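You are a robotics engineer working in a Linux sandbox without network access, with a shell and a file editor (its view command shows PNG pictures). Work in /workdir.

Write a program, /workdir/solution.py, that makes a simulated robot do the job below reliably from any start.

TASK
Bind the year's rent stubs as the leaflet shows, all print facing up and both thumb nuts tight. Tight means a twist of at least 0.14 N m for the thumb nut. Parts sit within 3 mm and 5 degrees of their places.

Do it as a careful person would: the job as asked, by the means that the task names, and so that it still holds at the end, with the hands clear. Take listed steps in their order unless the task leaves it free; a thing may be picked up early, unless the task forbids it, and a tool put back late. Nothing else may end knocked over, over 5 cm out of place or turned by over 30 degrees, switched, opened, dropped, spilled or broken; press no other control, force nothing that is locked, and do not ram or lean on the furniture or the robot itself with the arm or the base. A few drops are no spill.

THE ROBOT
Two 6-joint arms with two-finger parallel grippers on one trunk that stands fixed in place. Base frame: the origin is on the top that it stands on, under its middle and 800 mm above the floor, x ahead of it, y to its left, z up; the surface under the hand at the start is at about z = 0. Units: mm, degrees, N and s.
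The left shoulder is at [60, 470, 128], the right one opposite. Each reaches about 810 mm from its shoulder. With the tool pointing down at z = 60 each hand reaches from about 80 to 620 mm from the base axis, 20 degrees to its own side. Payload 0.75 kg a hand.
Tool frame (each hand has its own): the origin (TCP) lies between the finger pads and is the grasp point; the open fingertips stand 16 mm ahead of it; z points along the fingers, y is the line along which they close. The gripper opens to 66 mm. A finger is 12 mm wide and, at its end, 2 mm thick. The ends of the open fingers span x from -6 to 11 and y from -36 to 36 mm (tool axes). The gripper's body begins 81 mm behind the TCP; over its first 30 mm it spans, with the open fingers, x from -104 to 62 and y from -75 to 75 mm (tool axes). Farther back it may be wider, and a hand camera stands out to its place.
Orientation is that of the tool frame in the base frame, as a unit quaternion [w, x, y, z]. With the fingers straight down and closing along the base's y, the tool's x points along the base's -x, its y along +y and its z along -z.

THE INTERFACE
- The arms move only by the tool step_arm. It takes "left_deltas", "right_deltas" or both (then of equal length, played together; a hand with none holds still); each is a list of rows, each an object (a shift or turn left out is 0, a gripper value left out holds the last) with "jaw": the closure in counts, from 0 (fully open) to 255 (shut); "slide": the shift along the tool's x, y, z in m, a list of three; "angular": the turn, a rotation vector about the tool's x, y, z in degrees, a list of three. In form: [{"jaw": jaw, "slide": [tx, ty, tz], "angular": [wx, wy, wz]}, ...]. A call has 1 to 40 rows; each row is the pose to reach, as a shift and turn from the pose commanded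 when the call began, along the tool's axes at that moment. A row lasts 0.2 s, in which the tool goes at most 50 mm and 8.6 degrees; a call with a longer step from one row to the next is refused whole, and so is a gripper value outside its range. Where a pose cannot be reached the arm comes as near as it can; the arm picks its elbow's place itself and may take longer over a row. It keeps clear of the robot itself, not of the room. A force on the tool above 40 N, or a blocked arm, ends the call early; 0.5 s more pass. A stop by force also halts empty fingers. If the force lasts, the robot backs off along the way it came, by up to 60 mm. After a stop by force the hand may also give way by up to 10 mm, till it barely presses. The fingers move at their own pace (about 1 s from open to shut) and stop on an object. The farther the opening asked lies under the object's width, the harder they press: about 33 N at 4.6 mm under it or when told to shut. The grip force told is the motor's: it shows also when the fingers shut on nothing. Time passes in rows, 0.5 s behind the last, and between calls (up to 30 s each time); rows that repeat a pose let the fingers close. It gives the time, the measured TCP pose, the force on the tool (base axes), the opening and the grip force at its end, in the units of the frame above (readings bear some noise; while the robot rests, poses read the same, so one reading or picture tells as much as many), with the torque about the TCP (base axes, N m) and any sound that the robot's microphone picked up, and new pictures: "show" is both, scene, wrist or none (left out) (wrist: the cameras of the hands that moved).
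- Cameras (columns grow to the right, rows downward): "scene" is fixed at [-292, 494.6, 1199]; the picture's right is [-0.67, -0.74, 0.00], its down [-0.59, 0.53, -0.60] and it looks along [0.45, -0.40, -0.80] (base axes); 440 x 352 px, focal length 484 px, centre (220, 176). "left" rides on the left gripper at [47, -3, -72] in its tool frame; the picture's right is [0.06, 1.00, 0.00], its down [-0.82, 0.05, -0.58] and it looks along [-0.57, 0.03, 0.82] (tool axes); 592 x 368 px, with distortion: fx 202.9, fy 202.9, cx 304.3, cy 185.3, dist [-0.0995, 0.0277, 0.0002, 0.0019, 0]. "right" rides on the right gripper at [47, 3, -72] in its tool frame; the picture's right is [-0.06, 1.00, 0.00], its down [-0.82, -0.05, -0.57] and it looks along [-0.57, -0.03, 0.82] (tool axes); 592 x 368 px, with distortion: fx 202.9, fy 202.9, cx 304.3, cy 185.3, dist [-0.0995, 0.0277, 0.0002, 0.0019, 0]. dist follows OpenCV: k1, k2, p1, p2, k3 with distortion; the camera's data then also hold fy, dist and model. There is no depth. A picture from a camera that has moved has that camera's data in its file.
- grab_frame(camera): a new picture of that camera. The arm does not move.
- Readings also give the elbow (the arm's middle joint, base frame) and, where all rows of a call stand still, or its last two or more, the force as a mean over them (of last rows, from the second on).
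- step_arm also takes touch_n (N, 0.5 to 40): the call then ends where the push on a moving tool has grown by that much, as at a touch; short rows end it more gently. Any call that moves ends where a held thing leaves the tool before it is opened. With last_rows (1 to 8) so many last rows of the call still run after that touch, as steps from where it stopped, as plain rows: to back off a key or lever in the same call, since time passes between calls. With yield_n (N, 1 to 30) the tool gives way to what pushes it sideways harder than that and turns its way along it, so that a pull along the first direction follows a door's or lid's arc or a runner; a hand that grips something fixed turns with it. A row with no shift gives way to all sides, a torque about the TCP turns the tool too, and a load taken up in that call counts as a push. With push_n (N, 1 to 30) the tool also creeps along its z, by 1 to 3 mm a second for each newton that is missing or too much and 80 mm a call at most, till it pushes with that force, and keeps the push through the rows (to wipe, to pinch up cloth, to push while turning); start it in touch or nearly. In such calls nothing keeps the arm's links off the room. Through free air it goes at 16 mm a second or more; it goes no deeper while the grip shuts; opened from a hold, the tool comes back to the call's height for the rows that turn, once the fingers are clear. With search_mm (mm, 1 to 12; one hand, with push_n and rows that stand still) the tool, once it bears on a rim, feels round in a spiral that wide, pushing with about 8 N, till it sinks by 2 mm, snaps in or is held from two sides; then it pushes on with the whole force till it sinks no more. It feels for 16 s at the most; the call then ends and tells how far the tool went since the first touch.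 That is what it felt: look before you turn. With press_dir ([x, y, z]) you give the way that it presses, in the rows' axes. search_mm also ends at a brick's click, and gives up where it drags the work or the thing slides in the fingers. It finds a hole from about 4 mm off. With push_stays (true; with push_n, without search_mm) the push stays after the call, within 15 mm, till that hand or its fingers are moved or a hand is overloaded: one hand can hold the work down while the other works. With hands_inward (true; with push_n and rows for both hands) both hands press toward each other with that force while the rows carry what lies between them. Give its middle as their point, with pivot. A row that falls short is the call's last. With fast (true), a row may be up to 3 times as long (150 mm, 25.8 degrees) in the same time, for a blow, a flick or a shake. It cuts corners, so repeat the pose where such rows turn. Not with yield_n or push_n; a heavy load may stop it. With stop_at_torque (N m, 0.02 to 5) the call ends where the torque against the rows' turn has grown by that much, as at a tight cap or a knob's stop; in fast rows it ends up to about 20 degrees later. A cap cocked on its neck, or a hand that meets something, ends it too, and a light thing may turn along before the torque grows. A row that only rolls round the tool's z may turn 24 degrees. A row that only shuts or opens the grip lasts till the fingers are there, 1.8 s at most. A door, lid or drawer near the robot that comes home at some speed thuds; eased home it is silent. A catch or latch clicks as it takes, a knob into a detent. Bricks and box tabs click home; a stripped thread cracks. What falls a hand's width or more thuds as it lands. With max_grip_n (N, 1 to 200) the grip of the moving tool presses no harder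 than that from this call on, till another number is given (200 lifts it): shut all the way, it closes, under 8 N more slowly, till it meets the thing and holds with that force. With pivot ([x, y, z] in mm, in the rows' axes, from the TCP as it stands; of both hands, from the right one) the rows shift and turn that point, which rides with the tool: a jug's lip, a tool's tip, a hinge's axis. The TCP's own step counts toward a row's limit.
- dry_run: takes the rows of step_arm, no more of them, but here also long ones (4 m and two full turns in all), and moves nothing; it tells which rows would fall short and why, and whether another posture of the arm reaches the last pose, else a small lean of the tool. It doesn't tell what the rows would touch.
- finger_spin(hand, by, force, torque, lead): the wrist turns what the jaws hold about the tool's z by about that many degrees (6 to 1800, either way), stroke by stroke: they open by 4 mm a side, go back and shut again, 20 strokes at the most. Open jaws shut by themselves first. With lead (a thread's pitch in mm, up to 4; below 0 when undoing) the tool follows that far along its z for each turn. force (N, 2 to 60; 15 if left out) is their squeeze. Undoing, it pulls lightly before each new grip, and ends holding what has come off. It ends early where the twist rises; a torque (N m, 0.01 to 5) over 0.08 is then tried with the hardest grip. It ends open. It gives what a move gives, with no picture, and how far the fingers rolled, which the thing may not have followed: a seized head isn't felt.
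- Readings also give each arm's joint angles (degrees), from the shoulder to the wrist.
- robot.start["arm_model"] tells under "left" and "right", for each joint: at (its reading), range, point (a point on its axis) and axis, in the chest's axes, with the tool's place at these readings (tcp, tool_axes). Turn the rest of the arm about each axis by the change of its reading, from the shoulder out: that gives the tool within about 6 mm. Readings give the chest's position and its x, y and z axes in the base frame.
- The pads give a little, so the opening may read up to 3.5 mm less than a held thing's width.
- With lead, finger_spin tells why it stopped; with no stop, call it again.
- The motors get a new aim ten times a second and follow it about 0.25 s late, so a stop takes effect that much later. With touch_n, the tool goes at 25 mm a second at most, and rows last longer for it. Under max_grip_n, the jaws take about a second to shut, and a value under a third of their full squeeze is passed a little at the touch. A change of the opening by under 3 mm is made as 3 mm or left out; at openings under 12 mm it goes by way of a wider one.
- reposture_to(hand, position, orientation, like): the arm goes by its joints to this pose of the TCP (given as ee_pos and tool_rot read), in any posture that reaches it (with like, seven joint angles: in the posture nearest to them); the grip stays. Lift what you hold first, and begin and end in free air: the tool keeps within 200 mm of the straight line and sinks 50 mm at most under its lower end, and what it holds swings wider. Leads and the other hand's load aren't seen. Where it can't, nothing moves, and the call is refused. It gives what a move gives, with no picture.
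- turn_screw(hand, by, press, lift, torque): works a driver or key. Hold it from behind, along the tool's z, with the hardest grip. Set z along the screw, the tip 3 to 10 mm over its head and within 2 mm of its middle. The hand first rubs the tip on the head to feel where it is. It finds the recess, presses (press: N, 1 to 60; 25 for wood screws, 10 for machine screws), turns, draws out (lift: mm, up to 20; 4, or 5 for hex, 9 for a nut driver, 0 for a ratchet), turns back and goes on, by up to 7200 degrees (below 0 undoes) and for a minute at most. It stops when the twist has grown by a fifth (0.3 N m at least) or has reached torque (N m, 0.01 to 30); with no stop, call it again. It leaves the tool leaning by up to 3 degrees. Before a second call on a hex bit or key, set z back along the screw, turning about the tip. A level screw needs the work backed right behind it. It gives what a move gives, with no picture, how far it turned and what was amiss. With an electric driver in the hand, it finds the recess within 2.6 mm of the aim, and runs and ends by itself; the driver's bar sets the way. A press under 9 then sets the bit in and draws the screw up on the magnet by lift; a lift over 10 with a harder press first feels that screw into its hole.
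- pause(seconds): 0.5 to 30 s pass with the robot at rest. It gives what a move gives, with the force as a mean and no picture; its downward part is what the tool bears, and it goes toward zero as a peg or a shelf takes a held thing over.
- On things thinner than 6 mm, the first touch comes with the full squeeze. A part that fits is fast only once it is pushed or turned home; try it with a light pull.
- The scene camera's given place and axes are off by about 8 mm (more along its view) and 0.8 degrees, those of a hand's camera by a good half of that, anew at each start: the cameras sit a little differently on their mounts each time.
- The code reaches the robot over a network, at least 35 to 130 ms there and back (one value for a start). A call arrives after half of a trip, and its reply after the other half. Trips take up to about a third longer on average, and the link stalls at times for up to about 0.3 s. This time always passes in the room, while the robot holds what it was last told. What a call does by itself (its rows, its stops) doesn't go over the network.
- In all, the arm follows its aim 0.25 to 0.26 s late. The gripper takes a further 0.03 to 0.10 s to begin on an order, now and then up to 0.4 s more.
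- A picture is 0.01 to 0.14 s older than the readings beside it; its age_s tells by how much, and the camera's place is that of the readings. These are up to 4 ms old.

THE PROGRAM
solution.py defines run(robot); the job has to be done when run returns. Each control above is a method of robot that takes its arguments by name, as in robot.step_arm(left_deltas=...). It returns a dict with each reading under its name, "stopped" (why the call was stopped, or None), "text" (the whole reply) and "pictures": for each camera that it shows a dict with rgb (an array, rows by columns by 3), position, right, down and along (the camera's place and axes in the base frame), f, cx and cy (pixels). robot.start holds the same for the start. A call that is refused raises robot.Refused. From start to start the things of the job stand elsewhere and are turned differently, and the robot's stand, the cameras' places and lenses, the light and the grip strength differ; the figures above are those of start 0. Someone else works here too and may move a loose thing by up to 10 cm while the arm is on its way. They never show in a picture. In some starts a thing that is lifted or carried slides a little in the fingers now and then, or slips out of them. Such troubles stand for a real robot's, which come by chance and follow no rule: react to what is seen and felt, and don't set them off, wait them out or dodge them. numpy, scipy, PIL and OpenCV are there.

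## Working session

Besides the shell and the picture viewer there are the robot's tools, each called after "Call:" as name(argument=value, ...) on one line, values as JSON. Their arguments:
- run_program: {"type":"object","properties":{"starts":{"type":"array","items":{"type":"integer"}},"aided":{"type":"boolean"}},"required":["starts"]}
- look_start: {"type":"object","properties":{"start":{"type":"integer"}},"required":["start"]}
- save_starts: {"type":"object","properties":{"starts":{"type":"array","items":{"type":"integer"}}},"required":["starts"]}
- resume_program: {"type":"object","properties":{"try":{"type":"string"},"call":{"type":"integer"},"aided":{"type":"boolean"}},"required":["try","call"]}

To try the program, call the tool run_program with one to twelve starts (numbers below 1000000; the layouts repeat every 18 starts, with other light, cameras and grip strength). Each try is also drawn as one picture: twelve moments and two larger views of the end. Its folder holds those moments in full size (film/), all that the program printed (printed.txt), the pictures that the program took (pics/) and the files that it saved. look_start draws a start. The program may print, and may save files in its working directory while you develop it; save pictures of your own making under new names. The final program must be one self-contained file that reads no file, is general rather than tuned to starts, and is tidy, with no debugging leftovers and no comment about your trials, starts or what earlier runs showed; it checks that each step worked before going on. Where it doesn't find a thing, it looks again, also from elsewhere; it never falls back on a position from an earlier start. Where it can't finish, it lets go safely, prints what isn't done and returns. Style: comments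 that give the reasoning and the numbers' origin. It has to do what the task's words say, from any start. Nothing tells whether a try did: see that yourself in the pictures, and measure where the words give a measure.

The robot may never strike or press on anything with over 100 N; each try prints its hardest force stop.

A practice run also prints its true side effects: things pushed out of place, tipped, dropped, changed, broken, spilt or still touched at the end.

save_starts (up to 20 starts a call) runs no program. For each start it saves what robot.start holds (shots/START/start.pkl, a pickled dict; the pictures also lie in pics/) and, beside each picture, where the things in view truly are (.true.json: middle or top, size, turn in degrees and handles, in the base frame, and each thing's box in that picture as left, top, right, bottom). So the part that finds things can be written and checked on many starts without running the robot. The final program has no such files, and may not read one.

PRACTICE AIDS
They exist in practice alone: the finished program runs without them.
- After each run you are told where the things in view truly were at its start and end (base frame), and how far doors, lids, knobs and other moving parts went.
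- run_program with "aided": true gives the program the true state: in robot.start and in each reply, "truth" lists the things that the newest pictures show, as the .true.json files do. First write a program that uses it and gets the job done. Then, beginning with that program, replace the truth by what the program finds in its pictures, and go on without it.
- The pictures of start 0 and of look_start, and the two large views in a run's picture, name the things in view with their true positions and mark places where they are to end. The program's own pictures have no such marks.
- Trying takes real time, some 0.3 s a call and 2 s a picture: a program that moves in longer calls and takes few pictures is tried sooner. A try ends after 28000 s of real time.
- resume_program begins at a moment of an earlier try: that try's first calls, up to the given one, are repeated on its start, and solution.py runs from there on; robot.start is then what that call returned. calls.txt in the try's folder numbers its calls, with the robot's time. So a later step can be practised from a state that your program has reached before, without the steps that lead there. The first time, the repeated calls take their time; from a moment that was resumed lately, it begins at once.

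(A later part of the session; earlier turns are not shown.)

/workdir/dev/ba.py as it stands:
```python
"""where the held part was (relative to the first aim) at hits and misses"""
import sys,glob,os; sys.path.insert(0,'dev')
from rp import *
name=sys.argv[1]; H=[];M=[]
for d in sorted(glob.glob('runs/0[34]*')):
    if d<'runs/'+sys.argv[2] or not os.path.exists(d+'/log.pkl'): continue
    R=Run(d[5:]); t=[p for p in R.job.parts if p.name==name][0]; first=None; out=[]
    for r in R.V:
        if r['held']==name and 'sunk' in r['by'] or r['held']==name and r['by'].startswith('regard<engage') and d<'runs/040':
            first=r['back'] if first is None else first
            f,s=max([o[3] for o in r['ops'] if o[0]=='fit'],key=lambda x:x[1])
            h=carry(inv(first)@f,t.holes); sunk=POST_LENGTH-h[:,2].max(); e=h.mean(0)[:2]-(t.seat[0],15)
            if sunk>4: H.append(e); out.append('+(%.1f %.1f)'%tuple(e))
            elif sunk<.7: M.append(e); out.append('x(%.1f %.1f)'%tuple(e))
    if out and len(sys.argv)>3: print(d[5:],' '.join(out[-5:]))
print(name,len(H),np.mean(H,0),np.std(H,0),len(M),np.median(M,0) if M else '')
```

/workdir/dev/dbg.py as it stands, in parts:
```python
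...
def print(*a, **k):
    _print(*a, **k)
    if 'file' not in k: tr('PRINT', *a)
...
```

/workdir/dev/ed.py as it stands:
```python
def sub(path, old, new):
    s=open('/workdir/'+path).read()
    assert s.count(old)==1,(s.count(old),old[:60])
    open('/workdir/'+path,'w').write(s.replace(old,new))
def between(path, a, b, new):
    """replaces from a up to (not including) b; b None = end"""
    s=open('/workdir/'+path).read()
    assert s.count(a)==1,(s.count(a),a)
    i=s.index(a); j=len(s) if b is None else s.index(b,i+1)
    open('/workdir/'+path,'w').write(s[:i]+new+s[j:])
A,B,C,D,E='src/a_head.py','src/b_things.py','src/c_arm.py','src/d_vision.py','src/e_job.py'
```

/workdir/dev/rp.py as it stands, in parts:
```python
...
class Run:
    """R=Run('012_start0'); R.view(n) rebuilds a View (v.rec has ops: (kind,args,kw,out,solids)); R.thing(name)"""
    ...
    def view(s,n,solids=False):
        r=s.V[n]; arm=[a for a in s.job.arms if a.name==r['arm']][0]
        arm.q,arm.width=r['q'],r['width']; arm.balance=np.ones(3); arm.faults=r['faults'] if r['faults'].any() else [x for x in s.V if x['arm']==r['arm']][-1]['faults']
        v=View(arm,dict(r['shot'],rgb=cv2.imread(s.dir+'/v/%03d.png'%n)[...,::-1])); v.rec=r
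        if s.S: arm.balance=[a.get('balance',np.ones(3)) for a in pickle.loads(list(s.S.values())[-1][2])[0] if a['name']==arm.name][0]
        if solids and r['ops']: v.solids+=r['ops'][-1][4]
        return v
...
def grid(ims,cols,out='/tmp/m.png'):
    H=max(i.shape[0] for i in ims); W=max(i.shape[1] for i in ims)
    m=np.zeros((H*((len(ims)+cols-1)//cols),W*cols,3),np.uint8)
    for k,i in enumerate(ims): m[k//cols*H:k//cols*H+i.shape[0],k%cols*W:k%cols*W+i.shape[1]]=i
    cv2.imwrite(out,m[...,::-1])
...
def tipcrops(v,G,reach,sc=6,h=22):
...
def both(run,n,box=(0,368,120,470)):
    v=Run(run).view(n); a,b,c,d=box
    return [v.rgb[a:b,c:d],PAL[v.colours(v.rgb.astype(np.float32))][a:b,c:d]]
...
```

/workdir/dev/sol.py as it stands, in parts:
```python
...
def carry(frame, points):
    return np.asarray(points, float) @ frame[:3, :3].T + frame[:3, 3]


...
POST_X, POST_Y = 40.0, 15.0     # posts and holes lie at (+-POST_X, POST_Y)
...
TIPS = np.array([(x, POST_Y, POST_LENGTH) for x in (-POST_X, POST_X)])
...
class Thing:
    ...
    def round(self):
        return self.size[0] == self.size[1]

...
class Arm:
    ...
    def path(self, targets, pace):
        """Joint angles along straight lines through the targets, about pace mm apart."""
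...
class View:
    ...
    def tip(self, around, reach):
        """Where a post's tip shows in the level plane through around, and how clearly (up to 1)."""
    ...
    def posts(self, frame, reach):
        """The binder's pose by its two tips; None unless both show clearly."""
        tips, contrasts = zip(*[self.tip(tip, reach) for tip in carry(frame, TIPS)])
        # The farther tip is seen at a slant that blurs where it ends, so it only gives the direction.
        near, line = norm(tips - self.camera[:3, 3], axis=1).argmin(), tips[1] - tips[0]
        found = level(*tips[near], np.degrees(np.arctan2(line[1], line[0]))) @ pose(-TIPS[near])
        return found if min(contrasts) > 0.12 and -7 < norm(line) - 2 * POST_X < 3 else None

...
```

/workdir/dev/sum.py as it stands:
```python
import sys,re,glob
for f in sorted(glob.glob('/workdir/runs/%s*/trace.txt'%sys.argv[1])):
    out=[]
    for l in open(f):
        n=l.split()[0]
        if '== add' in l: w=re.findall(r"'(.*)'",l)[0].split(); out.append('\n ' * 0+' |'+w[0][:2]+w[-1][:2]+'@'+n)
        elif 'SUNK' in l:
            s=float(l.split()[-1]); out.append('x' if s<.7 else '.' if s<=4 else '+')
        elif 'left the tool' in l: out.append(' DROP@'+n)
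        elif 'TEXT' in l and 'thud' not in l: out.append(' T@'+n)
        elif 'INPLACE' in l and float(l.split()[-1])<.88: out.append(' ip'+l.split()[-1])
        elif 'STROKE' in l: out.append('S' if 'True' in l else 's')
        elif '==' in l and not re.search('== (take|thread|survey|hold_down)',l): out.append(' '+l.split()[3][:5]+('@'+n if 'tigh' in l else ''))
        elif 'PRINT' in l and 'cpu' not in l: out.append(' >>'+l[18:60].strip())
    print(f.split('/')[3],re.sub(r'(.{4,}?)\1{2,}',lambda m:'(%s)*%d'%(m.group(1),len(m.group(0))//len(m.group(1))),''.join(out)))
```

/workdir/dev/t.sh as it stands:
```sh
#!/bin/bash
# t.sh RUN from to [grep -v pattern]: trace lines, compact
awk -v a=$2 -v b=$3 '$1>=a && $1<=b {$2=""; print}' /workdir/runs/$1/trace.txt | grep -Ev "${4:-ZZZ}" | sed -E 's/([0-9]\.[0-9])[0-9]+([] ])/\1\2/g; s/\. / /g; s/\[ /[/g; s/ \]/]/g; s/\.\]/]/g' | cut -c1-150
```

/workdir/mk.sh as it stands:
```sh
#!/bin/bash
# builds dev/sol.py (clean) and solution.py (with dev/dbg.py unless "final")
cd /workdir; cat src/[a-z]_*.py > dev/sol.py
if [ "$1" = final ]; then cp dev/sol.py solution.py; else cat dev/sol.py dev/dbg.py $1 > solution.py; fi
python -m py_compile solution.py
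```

Call:
run_program(starts=[43,45,46,47,49,50,52,54])

```text
start 43: the program ran to its end; ended at 1031 s after 642 calls; force stops 0; side effects: none; picture: runs/044_start43/film.png
truly, at the start (base frame, mm): binder back middle [273.0, -45.0, 37.0], turned 150.0 degrees; stub block middle [388.0, 295.0, 14.0], turned -90.0 degrees; divider middle [367.0, -361.0, 16.0], turned -90.0 degrees; stub block middle [305.0, 159.0, 14.0], turned -90.0 degrees; divider middle [284.0, -225.0, 16.0], turned -90.0 degrees; stub block middle [388.0, 159.0, 14.0], turned -90.0 degrees; divider middle [367.0, -225.0, 16.0], turned -90.0 degrees; stub block middle [305.0, 295.0, 14.0], turned -90.0 degrees; divider middle [284.0, -361.0, 16.0], turned -90.0 degrees; binder cover middle [201.0, -220.0, 17.0], turned -90.0 degrees; clamp bar middle [222.0, 295.0, 17.0], turned -90.0 degrees; thumb nut middle [222.0, 195.0, 15.0], turned -90.0 degrees; thumb nut middle [222.0, 140.0, 15.0], turned -90.0 degrees; stub board middle [305.0, 225.0, 8.0], turned -90.0 degrees; divider board middle [284.0, -290.0, 8.0], turned -90.0 degrees; binder leaflet middle [625.0, -16.0, 268.0], turned -93.0 degrees
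truly, at the end (base frame, mm): binder back middle [196.0, -37.0, 37.0], turned -91.0 degrees; stub block middle [195.0, -38.0, 11.0], turned -91.0 degrees; divider middle [195.0, -42.0, 17.0], turned -91.0 degrees; stub block middle [196.0, -37.0, 24.0], turned -91.0 degrees; divider middle [196.0, -41.0, 30.0], turned -92.0 degrees; stub block middle [195.0, -36.0, 36.0], turned -92.0 degrees; divider middle [195.0, -41.0, 42.0], turned -92.0 degrees; stub block middle [195.0, -37.0, 49.0], turned -92.0 degrees; divider middle [196.0, -41.0, 55.0], turned -92.0 degrees; binder cover middle [196.0, -37.0, 57.0], turned -92.0 degrees; clamp bar middle [212.0, -36.0, 60.0], turned -91.0 degrees; thumb nut middle [210.0, -77.0, 70.0], turned 133.0 degrees; thumb nut middle [212.0, 3.0, 69.0], turned 86.0 degrees; divider board middle [284.0, -290.0, 8.0], turned -90.0 degrees; stub board middle [303.0, 225.0, 8.0], turned -90.0 degrees; top left bench drawer middle [217.0, 332.0, -148.0], slid to 0.0 (shut 0.0, open 450.0)
truly, parts that move: postage label printer print button slides from 0 (shut) to 2 (open) mm: -0 at the start, -0 to -0 on the way, -0 at the end; punch waste drawer slides from 0 (shut) to 120 (open) mm: 0 at the start, 0 to 0 on the way, 0 at the end; top left bench drawer slides from 0 (shut) to 450 (open) mm: 0 at the start, 0 to 0 on the way, 0 at the end
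The stubs are bound and both thumb nuts are tight.
cpu 45

start 45: the program ran to its end; ended at 1039 s after 653 calls; force stops 0; side effects: none; picture: runs/044_start45/film.png
truly, at the start (base frame, mm): binder back middle [309.0, -13.0, 37.0], turned -34.0 degrees; stub block middle [431.0, 287.0, 14.0], turned -93.0 degrees; divider middle [398.0, -362.0, 16.0], turned -97.0 degrees; stub block middle [339.0, 156.0, 14.0], turned -93.0 degrees; divider middle [332.0, -217.0, 16.0], turned -97.0 degrees; stub block middle [422.0, 151.0, 14.0], turned -93.0 degrees; divider middle [415.0, -227.0, 16.0], turned -97.0 degrees; stub block middle [348.0, 292.0, 14.0], turned -93.0 degrees; divider middle [316.0, -352.0, 16.0], turned -97.0 degrees; binder cover middle [250.0, -203.0, 17.0], turned -97.0 degrees; clamp bar middle [265.0, 297.0, 17.0], turned -93.0 degrees; thumb nut middle [259.0, 197.0, 15.0], turned -93.0 degrees; thumb nut middle [275.0, 128.0, 15.0], turned -120.0 degrees; divider board middle [324.0, -282.0, 8.0], turned -97.0 degrees; stub board middle [343.0, 222.0, 8.0], turned -93.0 degrees; binder leaflet middle [621.0, -12.0, 268.0], turned -94.0 degrees
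truly, at the end (base frame, mm): binder back middle [203.0, -10.0, 37.0], turned -107.0 degrees; stub block middle [204.0, -10.0, 11.0], turned -107.0 degrees; divider middle [202.0, -14.0, 17.0], turned -108.0 degrees; stub block middle [203.0, -10.0, 24.0], turned -108.0 degrees; divider middle [202.0, -15.0, 30.0], turned -107.0 degrees; stub block middle [204.0, -11.0, 36.0], turned -107.0 degrees; divider middle [202.0, -15.0, 42.0], turned -107.0 degrees; stub block middle [202.0, -10.0, 49.0], turned -107.0 degrees; divider middle [202.0, -15.0, 55.0], turned -107.0 degrees; binder cover middle [204.0, -11.0, 57.0], turned -107.0 degrees; clamp bar middle [218.0, -14.0, 60.0], turned -107.0 degrees; thumb nut middle [230.0, 24.0, 69.0], turned 16.0 degrees; thumb nut middle [206.0, -53.0, 69.0], turned 69.0 degrees; divider board middle [324.0, -282.0, 8.0], turned -97.0 degrees; stub board middle [343.0, 222.0, 8.0], turned -94.0 degrees; receipt pad middle [242.0, -586.0, 3.0], turned -90.0 degrees
truly, parts that move: postage label printer print button slides from 0 (shut) to 2 (open) mm: -0 at the start, -0 to -0 on the way, -0 at the end; punch waste drawer slides from 0 (shut) to 120 (open) mm: 0 at the start, 0 to 0 on the way, 0 at the end
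The stubs are bound and both thumb nuts are tight.
cpu 37

start 46: the program ran to its end; ended at 933 s after 573 calls; force stops 0; side effects: none; picture: runs/044_start46/film.png
truly, at the start (base frame, mm): binder back middle [333.0, -50.0, 37.0], turned -88.0 degrees; stub block middle [352.0, 281.0, 14.0], turned -83.0 degrees; divider middle [431.0, -364.0, 16.0], turned -84.0 degrees; stub block middle [285.0, 136.0, 14.0], turned -83.0 degrees; divider middle [335.0, -237.0, 16.0], turned -84.0 degrees; stub block middle [368.0, 146.0, 14.0], turned -83.0 degrees; divider middle [417.0, -229.0, 16.0], turned -84.0 degrees; stub block middle [269.0, 271.0, 14.0], turned -83.0 degrees; divider middle [348.0, -373.0, 16.0], turned -84.0 degrees; binder cover middle [252.0, -241.0, 17.0], turned -84.0 degrees; clamp bar middle [187.0, 261.0, 17.0], turned -83.0 degrees; thumb nut middle [225.0, 173.0, 15.0], turned -113.0 degrees; thumb nut middle [205.0, 107.0, 15.0], turned -83.0 degrees; divider board middle [341.0, -302.0, 8.0], turned -84.0 degrees; stub board middle [278.0, 202.0, 8.0], turned -83.0 degrees; binder leaflet middle [616.0, 19.0, 268.0], turned -85.0 degrees
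truly, at the end (base frame, mm): binder back middle [198.0, -40.0, 37.0], turned -85.0 degrees; stub block middle [198.0, -41.0, 11.0], turned -85.0 degrees; divider middle [198.0, -44.0, 18.0], turned -85.0 degrees; stub block middle [198.0, -41.0, 24.0], turned -85.0 degrees; divider middle [199.0, -45.0, 30.0], turned -85.0 degrees; stub block middle [198.0, -40.0, 36.0], turned -85.0 degrees; divider middle [199.0, -45.0, 42.0], turned -85.0 degrees; stub block middle [198.0, -40.0, 49.0], turned -85.0 degrees; divider middle [198.0, -44.0, 55.0], turned -85.0 degrees; binder cover middle [198.0, -40.0, 57.0], turned -85.0 degrees; clamp bar middle [213.0, -38.0, 61.0], turned -85.0 degrees; thumb nut middle [210.0, 1.0, 70.0], turned 153.0 degrees; thumb nut middle [216.0, -79.0, 70.0], turned 159.0 degrees; stub board middle [278.0, 202.0, 8.0], turned -83.0 degrees; divider board middle [341.0, -302.0, 8.0], turned -84.0 degrees; punch waste drawer middle [486.0, 450.0, 12.0], slid to 0.0 (shut 0.0, open 120.0)
truly, parts that move: postage label printer print button slides from 0 (shut) to 2 (open) mm: -0 at the start, -0 to -0 on the way, -0 at the end; punch lever turns from 0 (shut) to 60 (open) degrees: -0 at the start, -0 to -0 on the way, -0 at the end; punch waste drawer slides from 0 (shut) to 120 (open) mm: 0 at the start, 0 to 0 on the way, 0 at the end
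The stubs are bound and both thumb nuts are tight.
cpu 33

start 47: the program ran to its end; ended at 940 s after 589 calls; force stops 0; side effects: none; picture: runs/044_start47/film.png
truly, at the start (base frame, mm): binder back middle [244.0, 16.0, 37.0], turned 150.0 degrees; stub block middle [366.0, 348.0, 14.0], turned -88.0 degrees; divider middle [414.0, -285.0, 16.0], turned -78.0 degrees; stub block middle [287.0, 209.0, 14.0], turned -88.0 degrees; divider middle [305.0, -169.0, 16.0], turned -78.0 degrees; stub block middle [370.0, 212.0, 14.0], turned -88.0 degrees; divider middle [386.0, -152.0, 16.0], turned -78.0 degrees; stub block middle [283.0, 345.0, 14.0], turned -88.0 degrees; divider middle [332.0, -302.0, 16.0], turned -78.0 degrees; binder cover middle [223.0, -181.0, 17.0], turned -78.0 degrees; clamp bar middle [200.0, 343.0, 17.0], turned -88.0 degrees; thumb nut middle [203.0, 243.0, 15.0], turned -88.0 degrees; thumb nut middle [220.0, 181.0, 15.0], turned -40.0 degrees; divider board middle [318.0, -233.0, 8.0], turned -78.0 degrees; stub board middle [285.0, 275.0, 8.0], turned -88.0 degrees; binder leaflet middle [606.0, 39.0, 268.0], turned -87.0 degrees
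truly, at the end (base frame, mm): binder back middle [204.0, 17.0, 37.0], turned -88.0 degrees; stub block middle [204.0, 16.0, 11.0], turned -89.0 degrees; divider middle [204.0, 13.0, 18.0], turned -89.0 degrees; stub block middle [205.0, 16.0, 24.0], turned -89.0 degrees; divider middle [204.0, 13.0, 30.0], turned -89.0 degrees; stub block middle [205.0, 17.0, 36.0], turned -89.0 degrees; divider middle [204.0, 12.0, 42.0], turned -89.0 degrees; stub block middle [204.0, 16.0, 49.0], turned -89.0 degrees; divider middle [205.0, 13.0, 55.0], turned -88.0 degrees; binder cover middle [205.0, 16.0, 57.0], turned -89.0 degrees; clamp bar middle [219.0, 18.0, 61.0], turned -88.0 degrees; thumb nut middle [220.0, -23.0, 70.0], turned -178.0 degrees; thumb nut middle [218.0, 57.0, 70.0], turned -158.0 degrees; stub board middle [285.0, 275.0, 8.0], turned -88.0 degrees; divider board middle [318.0, -233.0, 8.0], turned -78.0 degrees; receipt pad middle [257.0, -539.0, 3.0], turned -85.0 degrees
truly, parts that move: postage label printer print button slides from 0 (shut) to 2 (open) mm: -0 at the start, -0 to -0 on the way, -0 at the end; punch waste drawer slides from 0 (shut) to 120 (open) mm: 0 at the start, 0 to 0 on the way, 0 at the end; top left bench drawer slides from 0 (shut) to 450 (open) mm: 0 at the start, 0 to 0 on the way, 0 at the end
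The stubs are bound and both thumb nuts are tight.
cpu 32

start 49: the program ran to its end; ended at 876 s after 557 calls; force stops 0; side effects: none; picture: runs/044_start49/film.png
truly, at the start (base frame, mm): binder back middle [251.0, -20.0, 37.0], turned -76.0 degrees; stub block middle [296.0, 315.0, 14.0], turned -82.0 degrees; divider middle [371.0, -332.0, 16.0], turned -86.0 degrees; stub block middle [233.0, 169.0, 14.0], turned -82.0 degrees; divider middle [279.0, -202.0, 16.0], turned -86.0 degrees; stub block middle [316.0, 181.0, 14.0], turned -82.0 degrees; divider middle [361.0, -196.0, 16.0], turned -86.0 degrees; stub block middle [214.0, 303.0, 14.0], turned -82.0 degrees; divider middle [288.0, -338.0, 16.0], turned -86.0 degrees; binder cover middle [196.0, -203.0, 17.0], turned -86.0 degrees; clamp bar middle [132.0, 291.0, 17.0], turned -82.0 degrees; thumb nut middle [163.0, 210.0, 15.0], turned 135.0 degrees; thumb nut middle [154.0, 138.0, 15.0], turned -82.0 degrees; binder leaflet middle [569.0, 57.0, 268.0], turned -89.0 degrees; divider board middle [283.0, -267.0, 8.0], turned -86.0 degrees; leaflet riser middle [551.0, 57.0, 68.0], turned -89.0 degrees
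truly, at the end (base frame, mm): binder back middle [192.0, -20.0, 37.0], turned -88.0 degrees; stub block middle [192.0, -19.0, 11.0], turned -88.0 degrees; divider middle [193.0, -24.0, 18.0], turned -89.0 degrees; stub block middle [193.0, -19.0, 24.0], turned -88.0 degrees; divider middle [192.0, -25.0, 30.0], turned -88.0 degrees; stub block middle [192.0, -20.0, 36.0], turned -89.0 degrees; divider middle [193.0, -24.0, 42.0], turned -88.0 degrees; stub block middle [192.0, -19.0, 49.0], turned -89.0 degrees; divider middle [193.0, -25.0, 55.0], turned -88.0 degrees; binder cover middle [193.0, -19.0, 57.0], turned -88.0 degrees; clamp bar middle [207.0, -19.0, 61.0], turned -89.0 degrees; thumb nut middle [206.0, 20.0, 70.0], turned 10.0 degrees; thumb nut middle [209.0, -60.0, 70.0], turned 165.0 degrees; stub board middle [224.0, 234.0, 8.0], turned -82.0 degrees; divider board middle [283.0, -267.0, 8.0], turned -86.0 degrees; punch waste drawer middle [425.0, 488.0, 12.0], slid to 0.0 (shut 0.0, open 120.0)
truly, parts that move: postage label printer print button slides from 0 (shut) to 2 (open) mm: -0 at the start, -0 to -0 on the way, -0 at the end; punch lever turns from 0 (shut) to 60 (open) degrees: -0 at the start, -0 to -0 on the way, -0 at the end; punch waste drawer slides from 0 (shut) to 120 (open) mm: 0 at the start, 0 to 0 on the way, 0 at the end
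The stubs are bound and both thumb nuts are tight.
cpu 33

start 50: the program ran to its end; ended at 1156 s after 694 calls; force stops 0; side effects: none; picture: runs/044_start50/film.png
truly, at the start (base frame, mm): binder back middle [334.0, 11.0, 37.0], turned 49.0 degrees; stub block middle [351.0, 329.0, 14.0], turned -81.0 degrees; divider middle [454.0, -307.0, 16.0], turned -80.0 degrees; stub block middle [290.0, 182.0, 14.0], turned -81.0 degrees; divider middle [349.0, -187.0, 16.0], turned -80.0 degrees; stub block middle [372.0, 195.0, 14.0], turned -81.0 degrees; divider middle [431.0, -173.0, 16.0], turned -80.0 degrees; stub block middle [269.0, 316.0, 14.0], turned -81.0 degrees; divider middle [372.0, -321.0, 16.0], turned -80.0 degrees; binder cover middle [266.0, -196.0, 17.0], turned -80.0 degrees; clamp bar middle [187.0, 303.0, 17.0], turned -81.0 degrees; thumb nut middle [203.0, 204.0, 15.0], turned -81.0 degrees; thumb nut middle [216.0, 166.0, 15.0], turned -1.0 degrees; divider board middle [360.0, -251.0, 8.0], turned -80.0 degrees; stub board middle [280.0, 247.0, 8.0], turned -81.0 degrees; binder leaflet middle [580.0, 46.0, 268.0], turned -80.0 degrees
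truly, at the end (base frame, mm): binder back middle [197.0, -18.0, 37.0], turned -85.0 degrees; stub block middle [197.0, -19.0, 11.0], turned -85.0 degrees; divider middle [198.0, -23.0, 18.0], turned -85.0 degrees; stub block middle [197.0, -17.0, 24.0], turned -85.0 degrees; divider middle [198.0, -23.0, 30.0], turned -85.0 degrees; stub block middle [197.0, -17.0, 36.0], turned -85.0 degrees; divider middle [198.0, -22.0, 42.0], turned -85.0 degrees; stub block middle [198.0, -18.0, 49.0], turned -85.0 degrees; divider middle [197.0, -23.0, 55.0], turned -85.0 degrees; binder cover middle [197.0, -18.0, 57.0], turned -85.0 degrees; clamp bar middle [212.0, -17.0, 61.0], turned -85.0 degrees; thumb nut middle [215.0, -56.0, 70.0], turned 177.0 degrees; thumb nut middle [209.0, 23.0, 70.0], turned -124.0 degrees; stub board middle [280.0, 247.0, 8.0], turned -81.0 degrees; divider board middle [360.0, -251.0, 8.0], turned -80.0 degrees; receipt pad middle [357.0, -564.0, 3.0], turned -78.0 degrees
truly, parts that move: punch waste drawer slides from 0 (shut) to 120 (open) mm: 0 at the start, 0 to 0 on the way, 0 at the end; postage label printer print button slides from 0 (shut) to 2 (open) mm: -0 at the start, -0 to -0 on the way, -0 at the end
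The stubs are bound and both thumb nuts are tight.
cpu 40

start 52: the program ran to its end; ended at 927 s after 559 calls; force stops 0; side effects: none; picture: runs/044_start52/film.png
truly, at the start (base frame, mm): binder back middle [328.0, 12.0, 37.0], turned -89.0 degrees; stub block middle [378.0, 320.0, 14.0], turned -86.0 degrees; divider middle [424.0, -304.0, 16.0], turned -84.0 degrees; stub block middle [305.0, 178.0, 14.0], turned -86.0 degrees; divider middle [327.0, -177.0, 16.0], turned -84.0 degrees; stub block middle [387.0, 184.0, 14.0], turned -86.0 degrees; divider middle [410.0, -169.0, 16.0], turned -84.0 degrees; stub block middle [295.0, 314.0, 14.0], turned -86.0 degrees; divider middle [341.0, -313.0, 16.0], turned -84.0 degrees; binder cover middle [244.0, -181.0, 17.0], turned -84.0 degrees; clamp bar middle [212.0, 308.0, 17.0], turned -86.0 degrees; thumb nut middle [219.0, 208.0, 15.0], turned -86.0 degrees; thumb nut middle [223.0, 153.0, 15.0], turned -86.0 degrees; stub board middle [300.0, 244.0, 8.0], turned -86.0 degrees; divider board middle [334.0, -242.0, 8.0], turned -84.0 degrees; binder leaflet middle [626.0, 22.0, 268.0], turned -82.0 degrees
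truly, at the end (base frame, mm): binder back middle [204.0, -6.0, 37.0], turned -90.0 degrees; stub block middle [204.0, -6.0, 11.0], turned -89.0 degrees; divider middle [204.0, -10.0, 17.0], turned -90.0 degrees; stub block middle [204.0, -6.0, 24.0], turned -90.0 degrees; divider middle [204.0, -11.0, 30.0], turned -90.0 degrees; stub block middle [204.0, -5.0, 36.0], turned -90.0 degrees; divider middle [204.0, -11.0, 42.0], turned -89.0 degrees; stub block middle [205.0, -6.0, 49.0], turned -90.0 degrees; divider middle [204.0, -10.0, 55.0], turned -90.0 degrees; binder cover middle [205.0, -6.0, 57.0], turned -90.0 degrees; clamp bar middle [219.0, -5.0, 61.0], turned -90.0 degrees; thumb nut middle [219.0, -46.0, 70.0], turned 138.0 degrees; thumb nut middle [219.0, 34.0, 70.0], turned 140.0 degrees; stub board middle [300.0, 244.0, 8.0], turned -86.0 degrees; divider board middle [334.0, -242.0, 8.0], turned -84.0 degrees; receipt pad middle [307.0, -570.0, 3.0], turned -83.0 degrees
truly, parts that move: postage label printer print button slides from 0 (shut) to 2 (open) mm: -0 at the start, -0 to -0 on the way, -0 at the end; punch waste drawer slides from 0 (shut) to 120 (open) mm: 0 at the start, 0 to 0 on the way, 0 at the end
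The stubs are bound and both thumb nuts are tight.
cpu 35

start 54: the program ran to its end; ended at 877 s after 574 calls; force stops 0; side effects: none; picture: runs/044_start54/film.png
truly, at the start (base frame, mm): binder back middle [264.0, -3.0, 37.0], turned -99.0 degrees; stub block middle [391.0, 313.0, 14.0], turned -89.0 degrees; divider middle [358.0, -339.0, 16.0], turned -96.0 degrees; stub block middle [309.0, 176.0, 14.0], turned -89.0 degrees; divider middle [290.0, -195.0, 16.0], turned -96.0 degrees; stub block middle [392.0, 177.0, 14.0], turned -89.0 degrees; divider middle [373.0, -204.0, 16.0], turned -96.0 degrees; stub block middle [308.0, 312.0, 14.0], turned -89.0 degrees; divider middle [276.0, -330.0, 16.0], turned -96.0 degrees; binder cover middle [208.0, -181.0, 17.0], turned -96.0 degrees; clamp bar middle [225.0, 312.0, 17.0], turned -89.0 degrees; thumb nut middle [223.0, 225.0, 15.0], turned 172.0 degrees; thumb nut middle [226.0, 157.0, 15.0], turned -89.0 degrees; divider board middle [283.0, -260.0, 8.0], turned -96.0 degrees; stub board middle [308.0, 242.0, 8.0], turned -89.0 degrees; binder leaflet middle [631.0, -6.0, 268.0], turned -89.0 degrees
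truly, at the end (base frame, mm): binder back middle [194.0, -2.0, 37.0], turned -97.0 degrees; stub block middle [193.0, -3.0, 11.0], turned -96.0 degrees; divider middle [193.0, -7.0, 18.0], turned -97.0 degrees; stub block middle [194.0, -2.0, 24.0], turned -96.0 degrees; divider middle [193.0, -7.0, 30.0], turned -97.0 degrees; stub block middle [194.0, -2.0, 36.0], turned -97.0 degrees; divider middle [193.0, -7.0, 42.0], turned -97.0 degrees; stub block middle [195.0, -2.0, 49.0], turned -96.0 degrees; divider middle [193.0, -6.0, 55.0], turned -96.0 degrees; binder cover middle [195.0, -2.0, 57.0], turned -96.0 degrees; clamp bar middle [209.0, -4.0, 60.0], turned -96.0 degrees; thumb nut middle [204.0, -44.0, 69.0], turned -9.0 degrees; thumb nut middle [213.0, 36.0, 70.0], turned 121.0 degrees; divider board middle [283.0, -260.0, 8.0], turned -96.0 degrees; stub board middle [308.0, 243.0, 8.0], turned -90.0 degrees; receipt pad middle [265.0, -571.0, 3.0], turned -86.0 degrees
truly, parts that move: postage label printer print button slides from 0 (shut) to 2 (open) mm: -0 at the start, -0 to -0 on the way, -0 at the end; punch waste drawer slides from 0 (shut) to 120 (open) mm: 0 at the start, 0 to 0 on the way, 0 at the end; top left bench drawer slides from 0 (shut) to 450 (open) mm: 0 at the start, 0 to 0 on the way, 0 at the end
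The stubs are bound and both thumb nuts are tight.
cpu 36
```

```bash
cd /workdir; cp -r src /tmp/src_044; python dev/sum.py 044 | sed 's/fetch sight sight//; s/>>The stubs.*//'
```

```text
044_start43   |pibl@67 shift.+ |pidi@101.+ |yebl@125+ |yedi@152.+ |grbl@175.+ |grdi@203+ |blbl@225+ |bldi@251+ |coco@273+ rub1 rub1 |clba@309 findx.+ |rinu@346 find DROP@355 find right+ |lenu@386 find( right)*4.+ tight@454ssssssS tight@539sssssssS tight@624S 
044_start45   |pibl@67 shift+ |pidi@99.+ |yebl@128+ |yedi@152.+ |grbl@175.+ |grdi@202 draw_ shift.+ |blbl@238.+ |bldi@261.+ |coco@282.+ rub1 |clba@311 find.+ |rinu@338 find.+ |lenu@364 findx. put_b find right.+ tight@429sssssssS tight@516sssssssS tight@627 DROP@645 
044_start46   |pibl@67 shift+ |pidi@102.+ |yebl@126+ |yedi@149+ |grbl@173+ |grdi@195x.+ |blbl@226+ |bldi@248.+ |coco@270+ |clba@289 find+ |rinu@315 find.+ |lenu@341 findxxxx+ tight@394ssssssS tight@472ssssssS tight@553S 
044_start47   |pibl@67 shift.+ |pidi@103.+ |yebl@130 DROP@137 find+ |yedi@167.+ |grbl@193+ |grdi@217+ |blbl@242+ |bldi@266+ |coco@288+ |clba@311 findx.+ |rinu@347 findx.+ |lenu@381 find.+ tight@405ssssssS tight@483sssssssS tight@567S 
044_start49   |pibl@67 shift.+ |pidi@101+ |yebl@127x.+ |yedi@162+ |grbl@184 find.+ |grdi@214+ |blbl@234.+ |bldi@260+ |coco@279.+ |clba@301 find.+ |rinu@329 find+ |lenu@353 find.+ tight@376sssssssS tight@463ssssssS tight@536S 
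044_start50   |pibl@67 shiftx+ |pidi@113.+ |yebl@142.+ |yedi@171 DROP@180 find shift.+ |grbl@224 draw_ shift.+ |grdi@266 draw_ shift+ |blbl@297xxx. |bldi@343.+ |coco@364x+ |clba@390 find.+ rub1 |rinu@426 find put_b find right.+ |lenu@470 find rightxx.+ tight@513ssssssS tight@592sssssssS tight@674S 
044_start52   |pibl@67 shift.+ |pidi@101.+ |yebl@127+ |yedi@150+ |grbl@171.+ |grdi@195( find)*4.+ |blbl@234.+ |bldi@257+ |coco@276.+ |clba@297 find.+ |rinu@323 find.+ |lenu@347 find.+ tight@371sssssssS tight@454sssssssS tight@540S 
044_start54   |pibl@67 shift.+ |pidi@104.+ |yebl@129.+ |yedi@155.+ |grbl@179.+ |grdi@207+ |blbl@229.+ |bldi@255.+ |coco@278.+ |clba@301 findx.+ |rinu@339 find find+ |lenu@367 find.+ tight@390ssssssS tight@471sssssssS tight@556S 
```

```bash
cd /workdir && dev/t.sh 044_start52 195 222 "move" | cut -c1-110; echo; dev/t.sh 044_start49 184 196 "move" | cut -c1-110;  echo; dev/t.sh 044_start50 430 445 "move" | cut -c1-110; cat > /tmp/a.py <<'E'
import sys; sys.path.insert(0,'dev')
from rp import *
R=Run('044_start52'); n=[v['n'] for v in R.V if v['call']>=196][0]
R2=Run('044_start49'); n2=[v['n'] for v in R2.V if v['call']>=185][0]
grid(both('044_start52',n)+both('044_start49',n2),4)
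E
python /tmp/a.py
```

```text
195  == add ['green divider']
195  == take ['right', 'green divider']
197  SPOT v55 green divider True [406.5 -163.3 16] yaw -84 tilt [-0 0] share 1.00
197  CHOICE (array([0 , 0 , 10.9, 0 , -0 , 180]), array([-0., -0., 0]))
201  shut 51.4 9.4
203  v56 fit green divider z 42.6 d [0.2 0.1 -0.0 0.1 0.3 0.1] share 1.00
203  == thread ['right', 'green divider', <itertools.cycle object at 0x7f30c2e80380>]
205  v57 fit green divider z 101.1 d [-0.1 0.0 0 -0.0 -0.0 0.0] share 0.93
205  v57 posts None [0.3 0.6]
205  == find ['right', 'green stub block']
207  v58 search green stub block [204.2 -6.5 -84] match 0.87
209  v59 fit green divider z 101.9 d [0.0 -0.0 0.0 0 -0.0 0.0] share 0.94
209  v59 posts None [0.3 0.6]
209  == find ['right', 'green stub block']
211  v60 search green stub block [206.2 -6.5 -84] match 0.86
213  v61 fit green divider z 102.2 d [-0.0 -0 -0.0 0.0 0.0 -0.0] share 0.94
213  v61 posts None [0.4 0.7]
213  == find ['right', 'green stub block']
215  v62 search green stub block [204.2 -6.5 -84] match 0.84
217  v63 fit green divider z 102.4 d [0 0.0 0.0 0.0 -0.0 0.0] share 0.94
217  v63 posts None [0.4 0.6]
217  == find ['right', 'green stub block']
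219  v64 search green stub block [204.2 -6.5 -84] match 0.86
221  v65 fit green divider z 102.4 d [0.0 0 -0.0 -0.0 0.0 -0.0] share 0.93
221  v65 posts [-0.0 -1.0 0.1] [0.3 0.6]

184  == add ['green stub block']
184  == take ['left', 'green stub block']
186  SPOT v51 green stub block False [321.7 181.8 19] yaw -82 tilt [0 0] share 0.00
186  == find ['left', 'green stub block']
188  v52 search green stub block [195.3 38.3 90] match 0.12
188  v52 search green stub block [267.7 175.8 -78] match 0.89
190  SPOT v53 green stub block True [267.7 175.7 19.8] yaw -80 tilt [0 -0] share 1.00
190  CHOICE (array([0 , 0 , 8.5, 0 , -0 , -0]), array([-0., 0., 0]))
194  shut 51.3 17.1
196  v54 fit green stub block z 49.5 d [-0.2 0.6 0.0 0.0 0 -0.1] share 1.00
196  == thread ['left', 'green stub block', <itertools.cycle object at 0x7f1c0d280fc0>]

430  SPOT v103 right thumb nut True [219.3 168.0 22] yaw -90 tilt [-0 -0] share 0.99
430  CHOICE (array([-0 , 0 , 5.5, 0 , -0 , -0]), array([0., -0., 0]))
435  shut 20.1 17.9
437  v104 fit right thumb nut z 54.1 d [2.1 0.9 0.4 -0.0 0.0 0] share 0.88
437  == thread ['left', 'right thumb nut', <itertools.cycle object at 0x7f210ce1c200>]
439  v105 fit right thumb nut z 111.0 d [-0.2 0.1 0.0 -0.0 0.1 -0] share 0.97
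439  v105 search cover [204.3 -16.1 -80.6] match 0.39
439  v105 fit label z 59.4 d [2.7 -0.7 0 -0 0 -0.0] share 1.00
439  v105 fit clamp bar z 63.4 d [-0.6 0.0 0 -0 0 -0.3] share 0.98
439  == put_back ['left']
442  == find ['left', 'right thumb nut']
444  v106 search right thumb nut [273.9 41.4 -90] match 0.17
444  v106 search right thumb nut [205.3 206.0 -90] match 0.95
444  == take ['left', 'right thumb nut']
444  == right_up ['left', 'right thumb nut']
```

View /tmp/m.png

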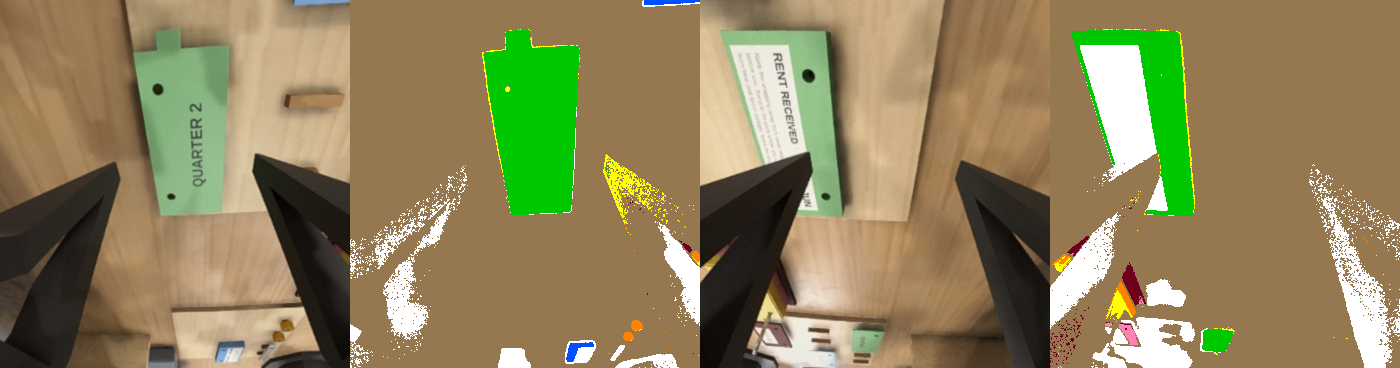

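```bash
cd /workdir && cat > /tmp/a.py <<'E'
import sys; sys.path.insert(0,'dev')
from rp import *
R=Run('044_start52'); ims=[]
for n in (57,59,65):
    v=R.view(n,True); G=[o for o in v.rec['ops'] if o[0]=='posts'][0][1][0]
    t=[v.tip(x,9) for x in carry(G,TIPS)]; print([carry(inv(G),a[0])-b for a,b in zip(t,TIPS)],norm(t[0][0]-t[1][0]))
    ims+=tipcrops(v,G,9)
grid(ims,6)
E
python /tmp/a.py; cat > dev/pl.py <<'E'
import sys,glob,os; sys.path.insert(0,'dev')
from rp import *
out=[]
for d in sorted(glob.glob('runs/0[45]*')):
    if d<'runs/042' or not os.path.exists(d+'/log.pkl'): continue
    R=Run(d[5:])
    for r in R.V:
        for o in r['ops']:
            if o[0]=='posts':
                v=R.view(r['n']); v.solids+=o[4]; G,reach=o[1]; t=[v.tip(x,reach) for x in carry(G,TIPS)]
                out.append((round(float(norm(t[0][0]-t[1][0])-80),1),round(float(min(a[1] for a in t)),2),d[5:8]+'_'+d[14:],r['n'],r['stack'],r['by'][:9]))
out.sort(); print(len(out),np.percentile([o[0] for o in out],[1,5,25,50,75,95,99])); print(*out[:8],sep='\n'); print(*out[-10:],sep='\n'); print(sorted(o[1:] for o in out)[:6])
E
python dev/pl.py
```

```text
[array([ 8.84, -2.27,  0.  ]), array([ 1.47, -0.38,  0.  ])] 72.66087866990588
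[array([ 6.94, -0.98,  0.  ]), array([-0.33, -0.72,  0.  ])] 72.73791875157957
[array([ 6.41, -1.18,  0.  ]), array([-0.1 , -0.99,  0.  ])] 73.4835692638537
380 [-6.67 -1.41 -0.3   0.5   1.1   2.    2.42]
(-8.0, 0.4, '044_52', 61, 6, 'regard<th')
(-7.5, 0.4, '044_52', 63, 6, 'regard<th')
(-7.3, 0.36, '044_52', 59, 6, 'regard<th')
(-7.3, 0.38, '044_52', 57, 6, 'regard<th')
(-6.5, 0.37, '044_52', 65, 6, 'regard<th')
(-6.0, 0.41, '042_48', 55, 6, 'regard<th')
(-5.1, 0.29, '044_46', 55, 6, 'regard<th')
(-4.4, 0.43, '044_52', 77, 8, 'regard<th')
(2.1, 0.62, '042_44', 89, 10, 'regard<th')
(2.1, 0.64, '042_44', 113, 10, 'regard<th')
(2.3, 0.57, '042_27', 24, 1, 'look<sigh')
(2.3, 0.6, '044_50', 77, 7, 'regard<th')
(2.3, 0.62, '042_44', 97, 10, 'regard<th')
(2.4, 0.63, '042_44', 105, 10, 'regard<th')
(2.5, 0.62, '042_44', 87, 10, 'regard<th')
(2.6, 0.61, '044_50', 29, 1, 'regard<th')
(2.6, 0.63, '042_44', 93, 10, 'regard<th')
(2.8, 0.54, '044_45', 24, 1, 'look<sigh')
[(0.25, '044_46', 34, 2, 'regard<th'), (0.27, '044_46', 25, 1, 'look<sigh'), (0.28, '043_29', 24, 1, 'look<sigh'), (0.29, '044_46', 55, 6, 'regard<th'), (0.33, '044_46', 45, 4, 'regard<th'), (0.33, '044_46', 57, 6, 'regard<th')]
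```

View /tmp/m.png

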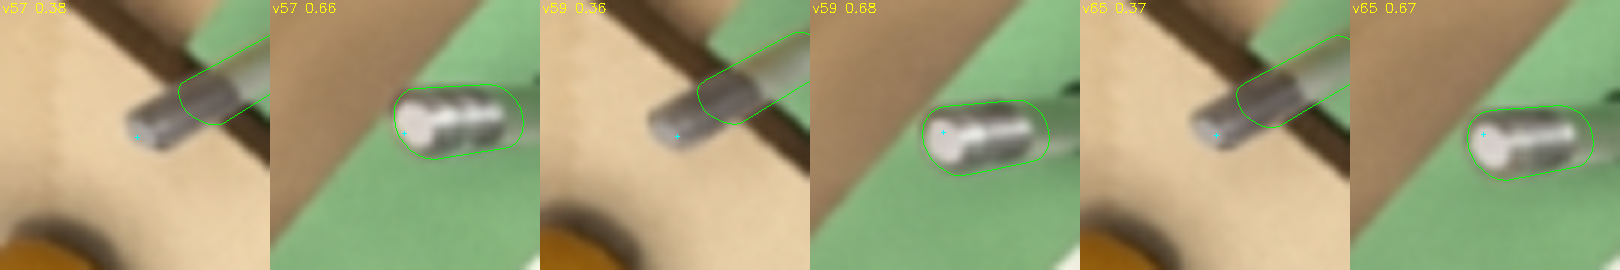

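```bash
cd /workdir && python - <<'E'
import sys; sys.path.insert(0,'dev')
from ed import *
sub(D,"-7 < norm(line) - 2 * POST_X < 3","-12 < norm(line) - 2 * POST_X < 5")
E
./mk.sh; awk '$1>=575 && $1<=655 {$2=""; print}' runs/044_start45/trace.txt | grep -v "search\|posts\|label\|clamp\|move" | sed 's/push.*w /w /; s/thumb nut//' | cut -c1-100
```

```text
575  shut 20.6 27.3
576  roll -63 -> 64.3 twist 0.10 w 20.6 [218.98 24.07 85.09]
577  roll 42 -> -41.2 twist 0.13 w 19.4 [218.68 23.89 85.06]
578  roll 137 -> -136.0 twist 0.10 w 19.4 [218.57 24.08 85.06]
579  roll 165 -> -164.6 twist 0.08 w 19.4 [218.57 24.19 85.05]
580  STROKE False [ 0.01 -0.02 -0.01 0.03 -0. -0.02] fric 0.104
581  roll -165 -> 163.9 twist -0.10 w 40.3 [217.7 24.9 92.77]
582  v131 fit left  z 77.3 d [-0.24 0.32 0. 0. 0. -0. ] share 1.00
584  shut 20.6 27.1
585  roll -70 -> 70.7 twist 0.07 w 20.6 [218.88 24.08 83.5 ]
586  roll 40 -> -39.5 twist 0.13 w 19.4 [218.69 23.87 83.49]
587  roll 136 -> -135.0 twist 0.17 w 19.4 [218.69 24.15 83.21]
588  roll 165 -> -164.3 twist 0.21 w 19.4 [218.88 24.26 83.19]
589  STROKE False [-0. -0.02 -0.04 0.03 0.07 0.1 ] fric 0.104
590  roll -165 -> 164.2 twist -0.03 w 40.3 [218.59 23.78 91.91]
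591  v132 fit left  z 76.9 d [-0.42 -0.5 -0. -0. 0. 0. ] share 1.00
593  shut 20.6 26.9
597  shut 20.3 27.3
598  roll -118 -> 119.3 twist 0.21 w 19.4 [216.65 21.55 86.01]
599  roll -73 -> 74.1 twist 0.25 w 19.4 [219.56 23.29 85.84]
600  roll -50 -> 50.5 twist 0.25 w 19.4 [221.29 24.6 85.88]
605  == hold_down ['right']
614  roll -165 -> 164.2 twist -0.02 w 40.0 [231.73 20.33 101.95]
615  v135 fit left  z 76.9 d [-0.17 -0.63 -0. 0. 0. 0. ] share 1.00
618  shut 20.9 27.2
619  roll -142 -> 142.5 twist 0.20 w 19.7 [230.01 22.9 84.63]
620  roll -119 -> 119.2 twist 0.27 w 19.4 [230.31 23.31 84.64]
621  roll -99 -> 99.3 twist 0.28 w 19.4 [231.02 23.32 84.85]
622  roll -79 -> 79.4 twist 0.26 w 19.4 [231.72 23.71 84.56]
623  roll -59 -> 59.7 twist 0.33 w 20.0 [231.72 23.8 84.56]
624  STROKE True [0.14 0.1 0.16 0.18 0.16 0.23] fric 0.104
627  == tighten ['right ', 0.18000000000000002]
627  == hold_down ['left']
637  roll -165 -> -163.7 twist -0.08 w 40.0 [220.25 -54.37 101.79]
638  v138 fit right  z 76.9 d [ 0.21 -0.95 -0. 0. -0. 0. ] share 1.00
641  shut 19.4 26.6
642  roll -145 -> -145.5 twist 0.24 w 19.4 [219.03 -55.11 84.59]
643  roll -125 -> -126.0 twist 0.28 w 19.4 [218.32 -55.02 84.68]
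644  roll -105 -> -105.4 twist 0.29 w 19.7 [216.71 -55.2 84.27]
645  TEXT step_arm stopped in row 2 (right hand): the held thing left the tool; the commanded pose i
653  PRINT The stubs are bound and both s are tight.
653  PRINT cpu 37
```

```bash
cd /workdir && python dev/ba.py "left thumb nut" 044 v;  python dev/ba.py "right thumb nut" 044 v; python dev/ba.py "blue stub block" 044 v | grep 50; python dev/ba.py "clamp bar" 044 v
```

```text
044_start43 +(0.4 0.1)
044_start45 x(1.6 1.4) +(1.4 -0.1)
044_start46 x(0.1 -0.0) x(0.8 0.3) x(-0.6 0.7) x(3.3 1.0) +(0.5 1.2)
044_start47 +(-0.7 0.0)
044_start49 +(0.6 0.2)
044_start50 x(1.6 -0.5) x(0.2 0.7) +(-0.4 0.5)
044_start52 +(0.6 0.1)
044_start54 +(0.7 0.3)
left thumb nut 8 [0.4 0.3] [0.6  0.38] 7 [0.77 0.67]
044_start43 +(-1.0 -0.1)
044_start45 +(-0.5 -0.3)
044_start46 +(-0.4 0.4)
044_start47 x(0.4 -0.9) +(-0.9 -0.3)
044_start49 +(-0.5 0.1)
044_start50 +(0.8 0.6)
044_start52 +(0.3 -0.5)
044_start54 +(-0.1 0.0)
right thumb nut 8 [-0.28 -0.02] [0.58 0.37] 1 [ 0.37 -0.85]
044_start50 x(-0.9 -0.2) x(-0.8 0.2) x(-1.6 0.4) +(1.4 1.0)
044_start43 x(0.6 0.8) +(0.2 0.0)
044_start45 +(-0.6 -0.3)
044_start46 +(-0.8 -0.1)
044_start47 x(0.7 -0.4) +(-1.0 0.5)
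044_start49 +(-0.1 -0.4)
044_start50 +(-0.0 0.7)
044_start52 +(0.8 0.0)
044_start54 x(1.0 0.4) +(-0.1 0.0)
clamp bar 8 [-0.21  0.06] [0.55 0.34] 3 [0.74 0.38]
```

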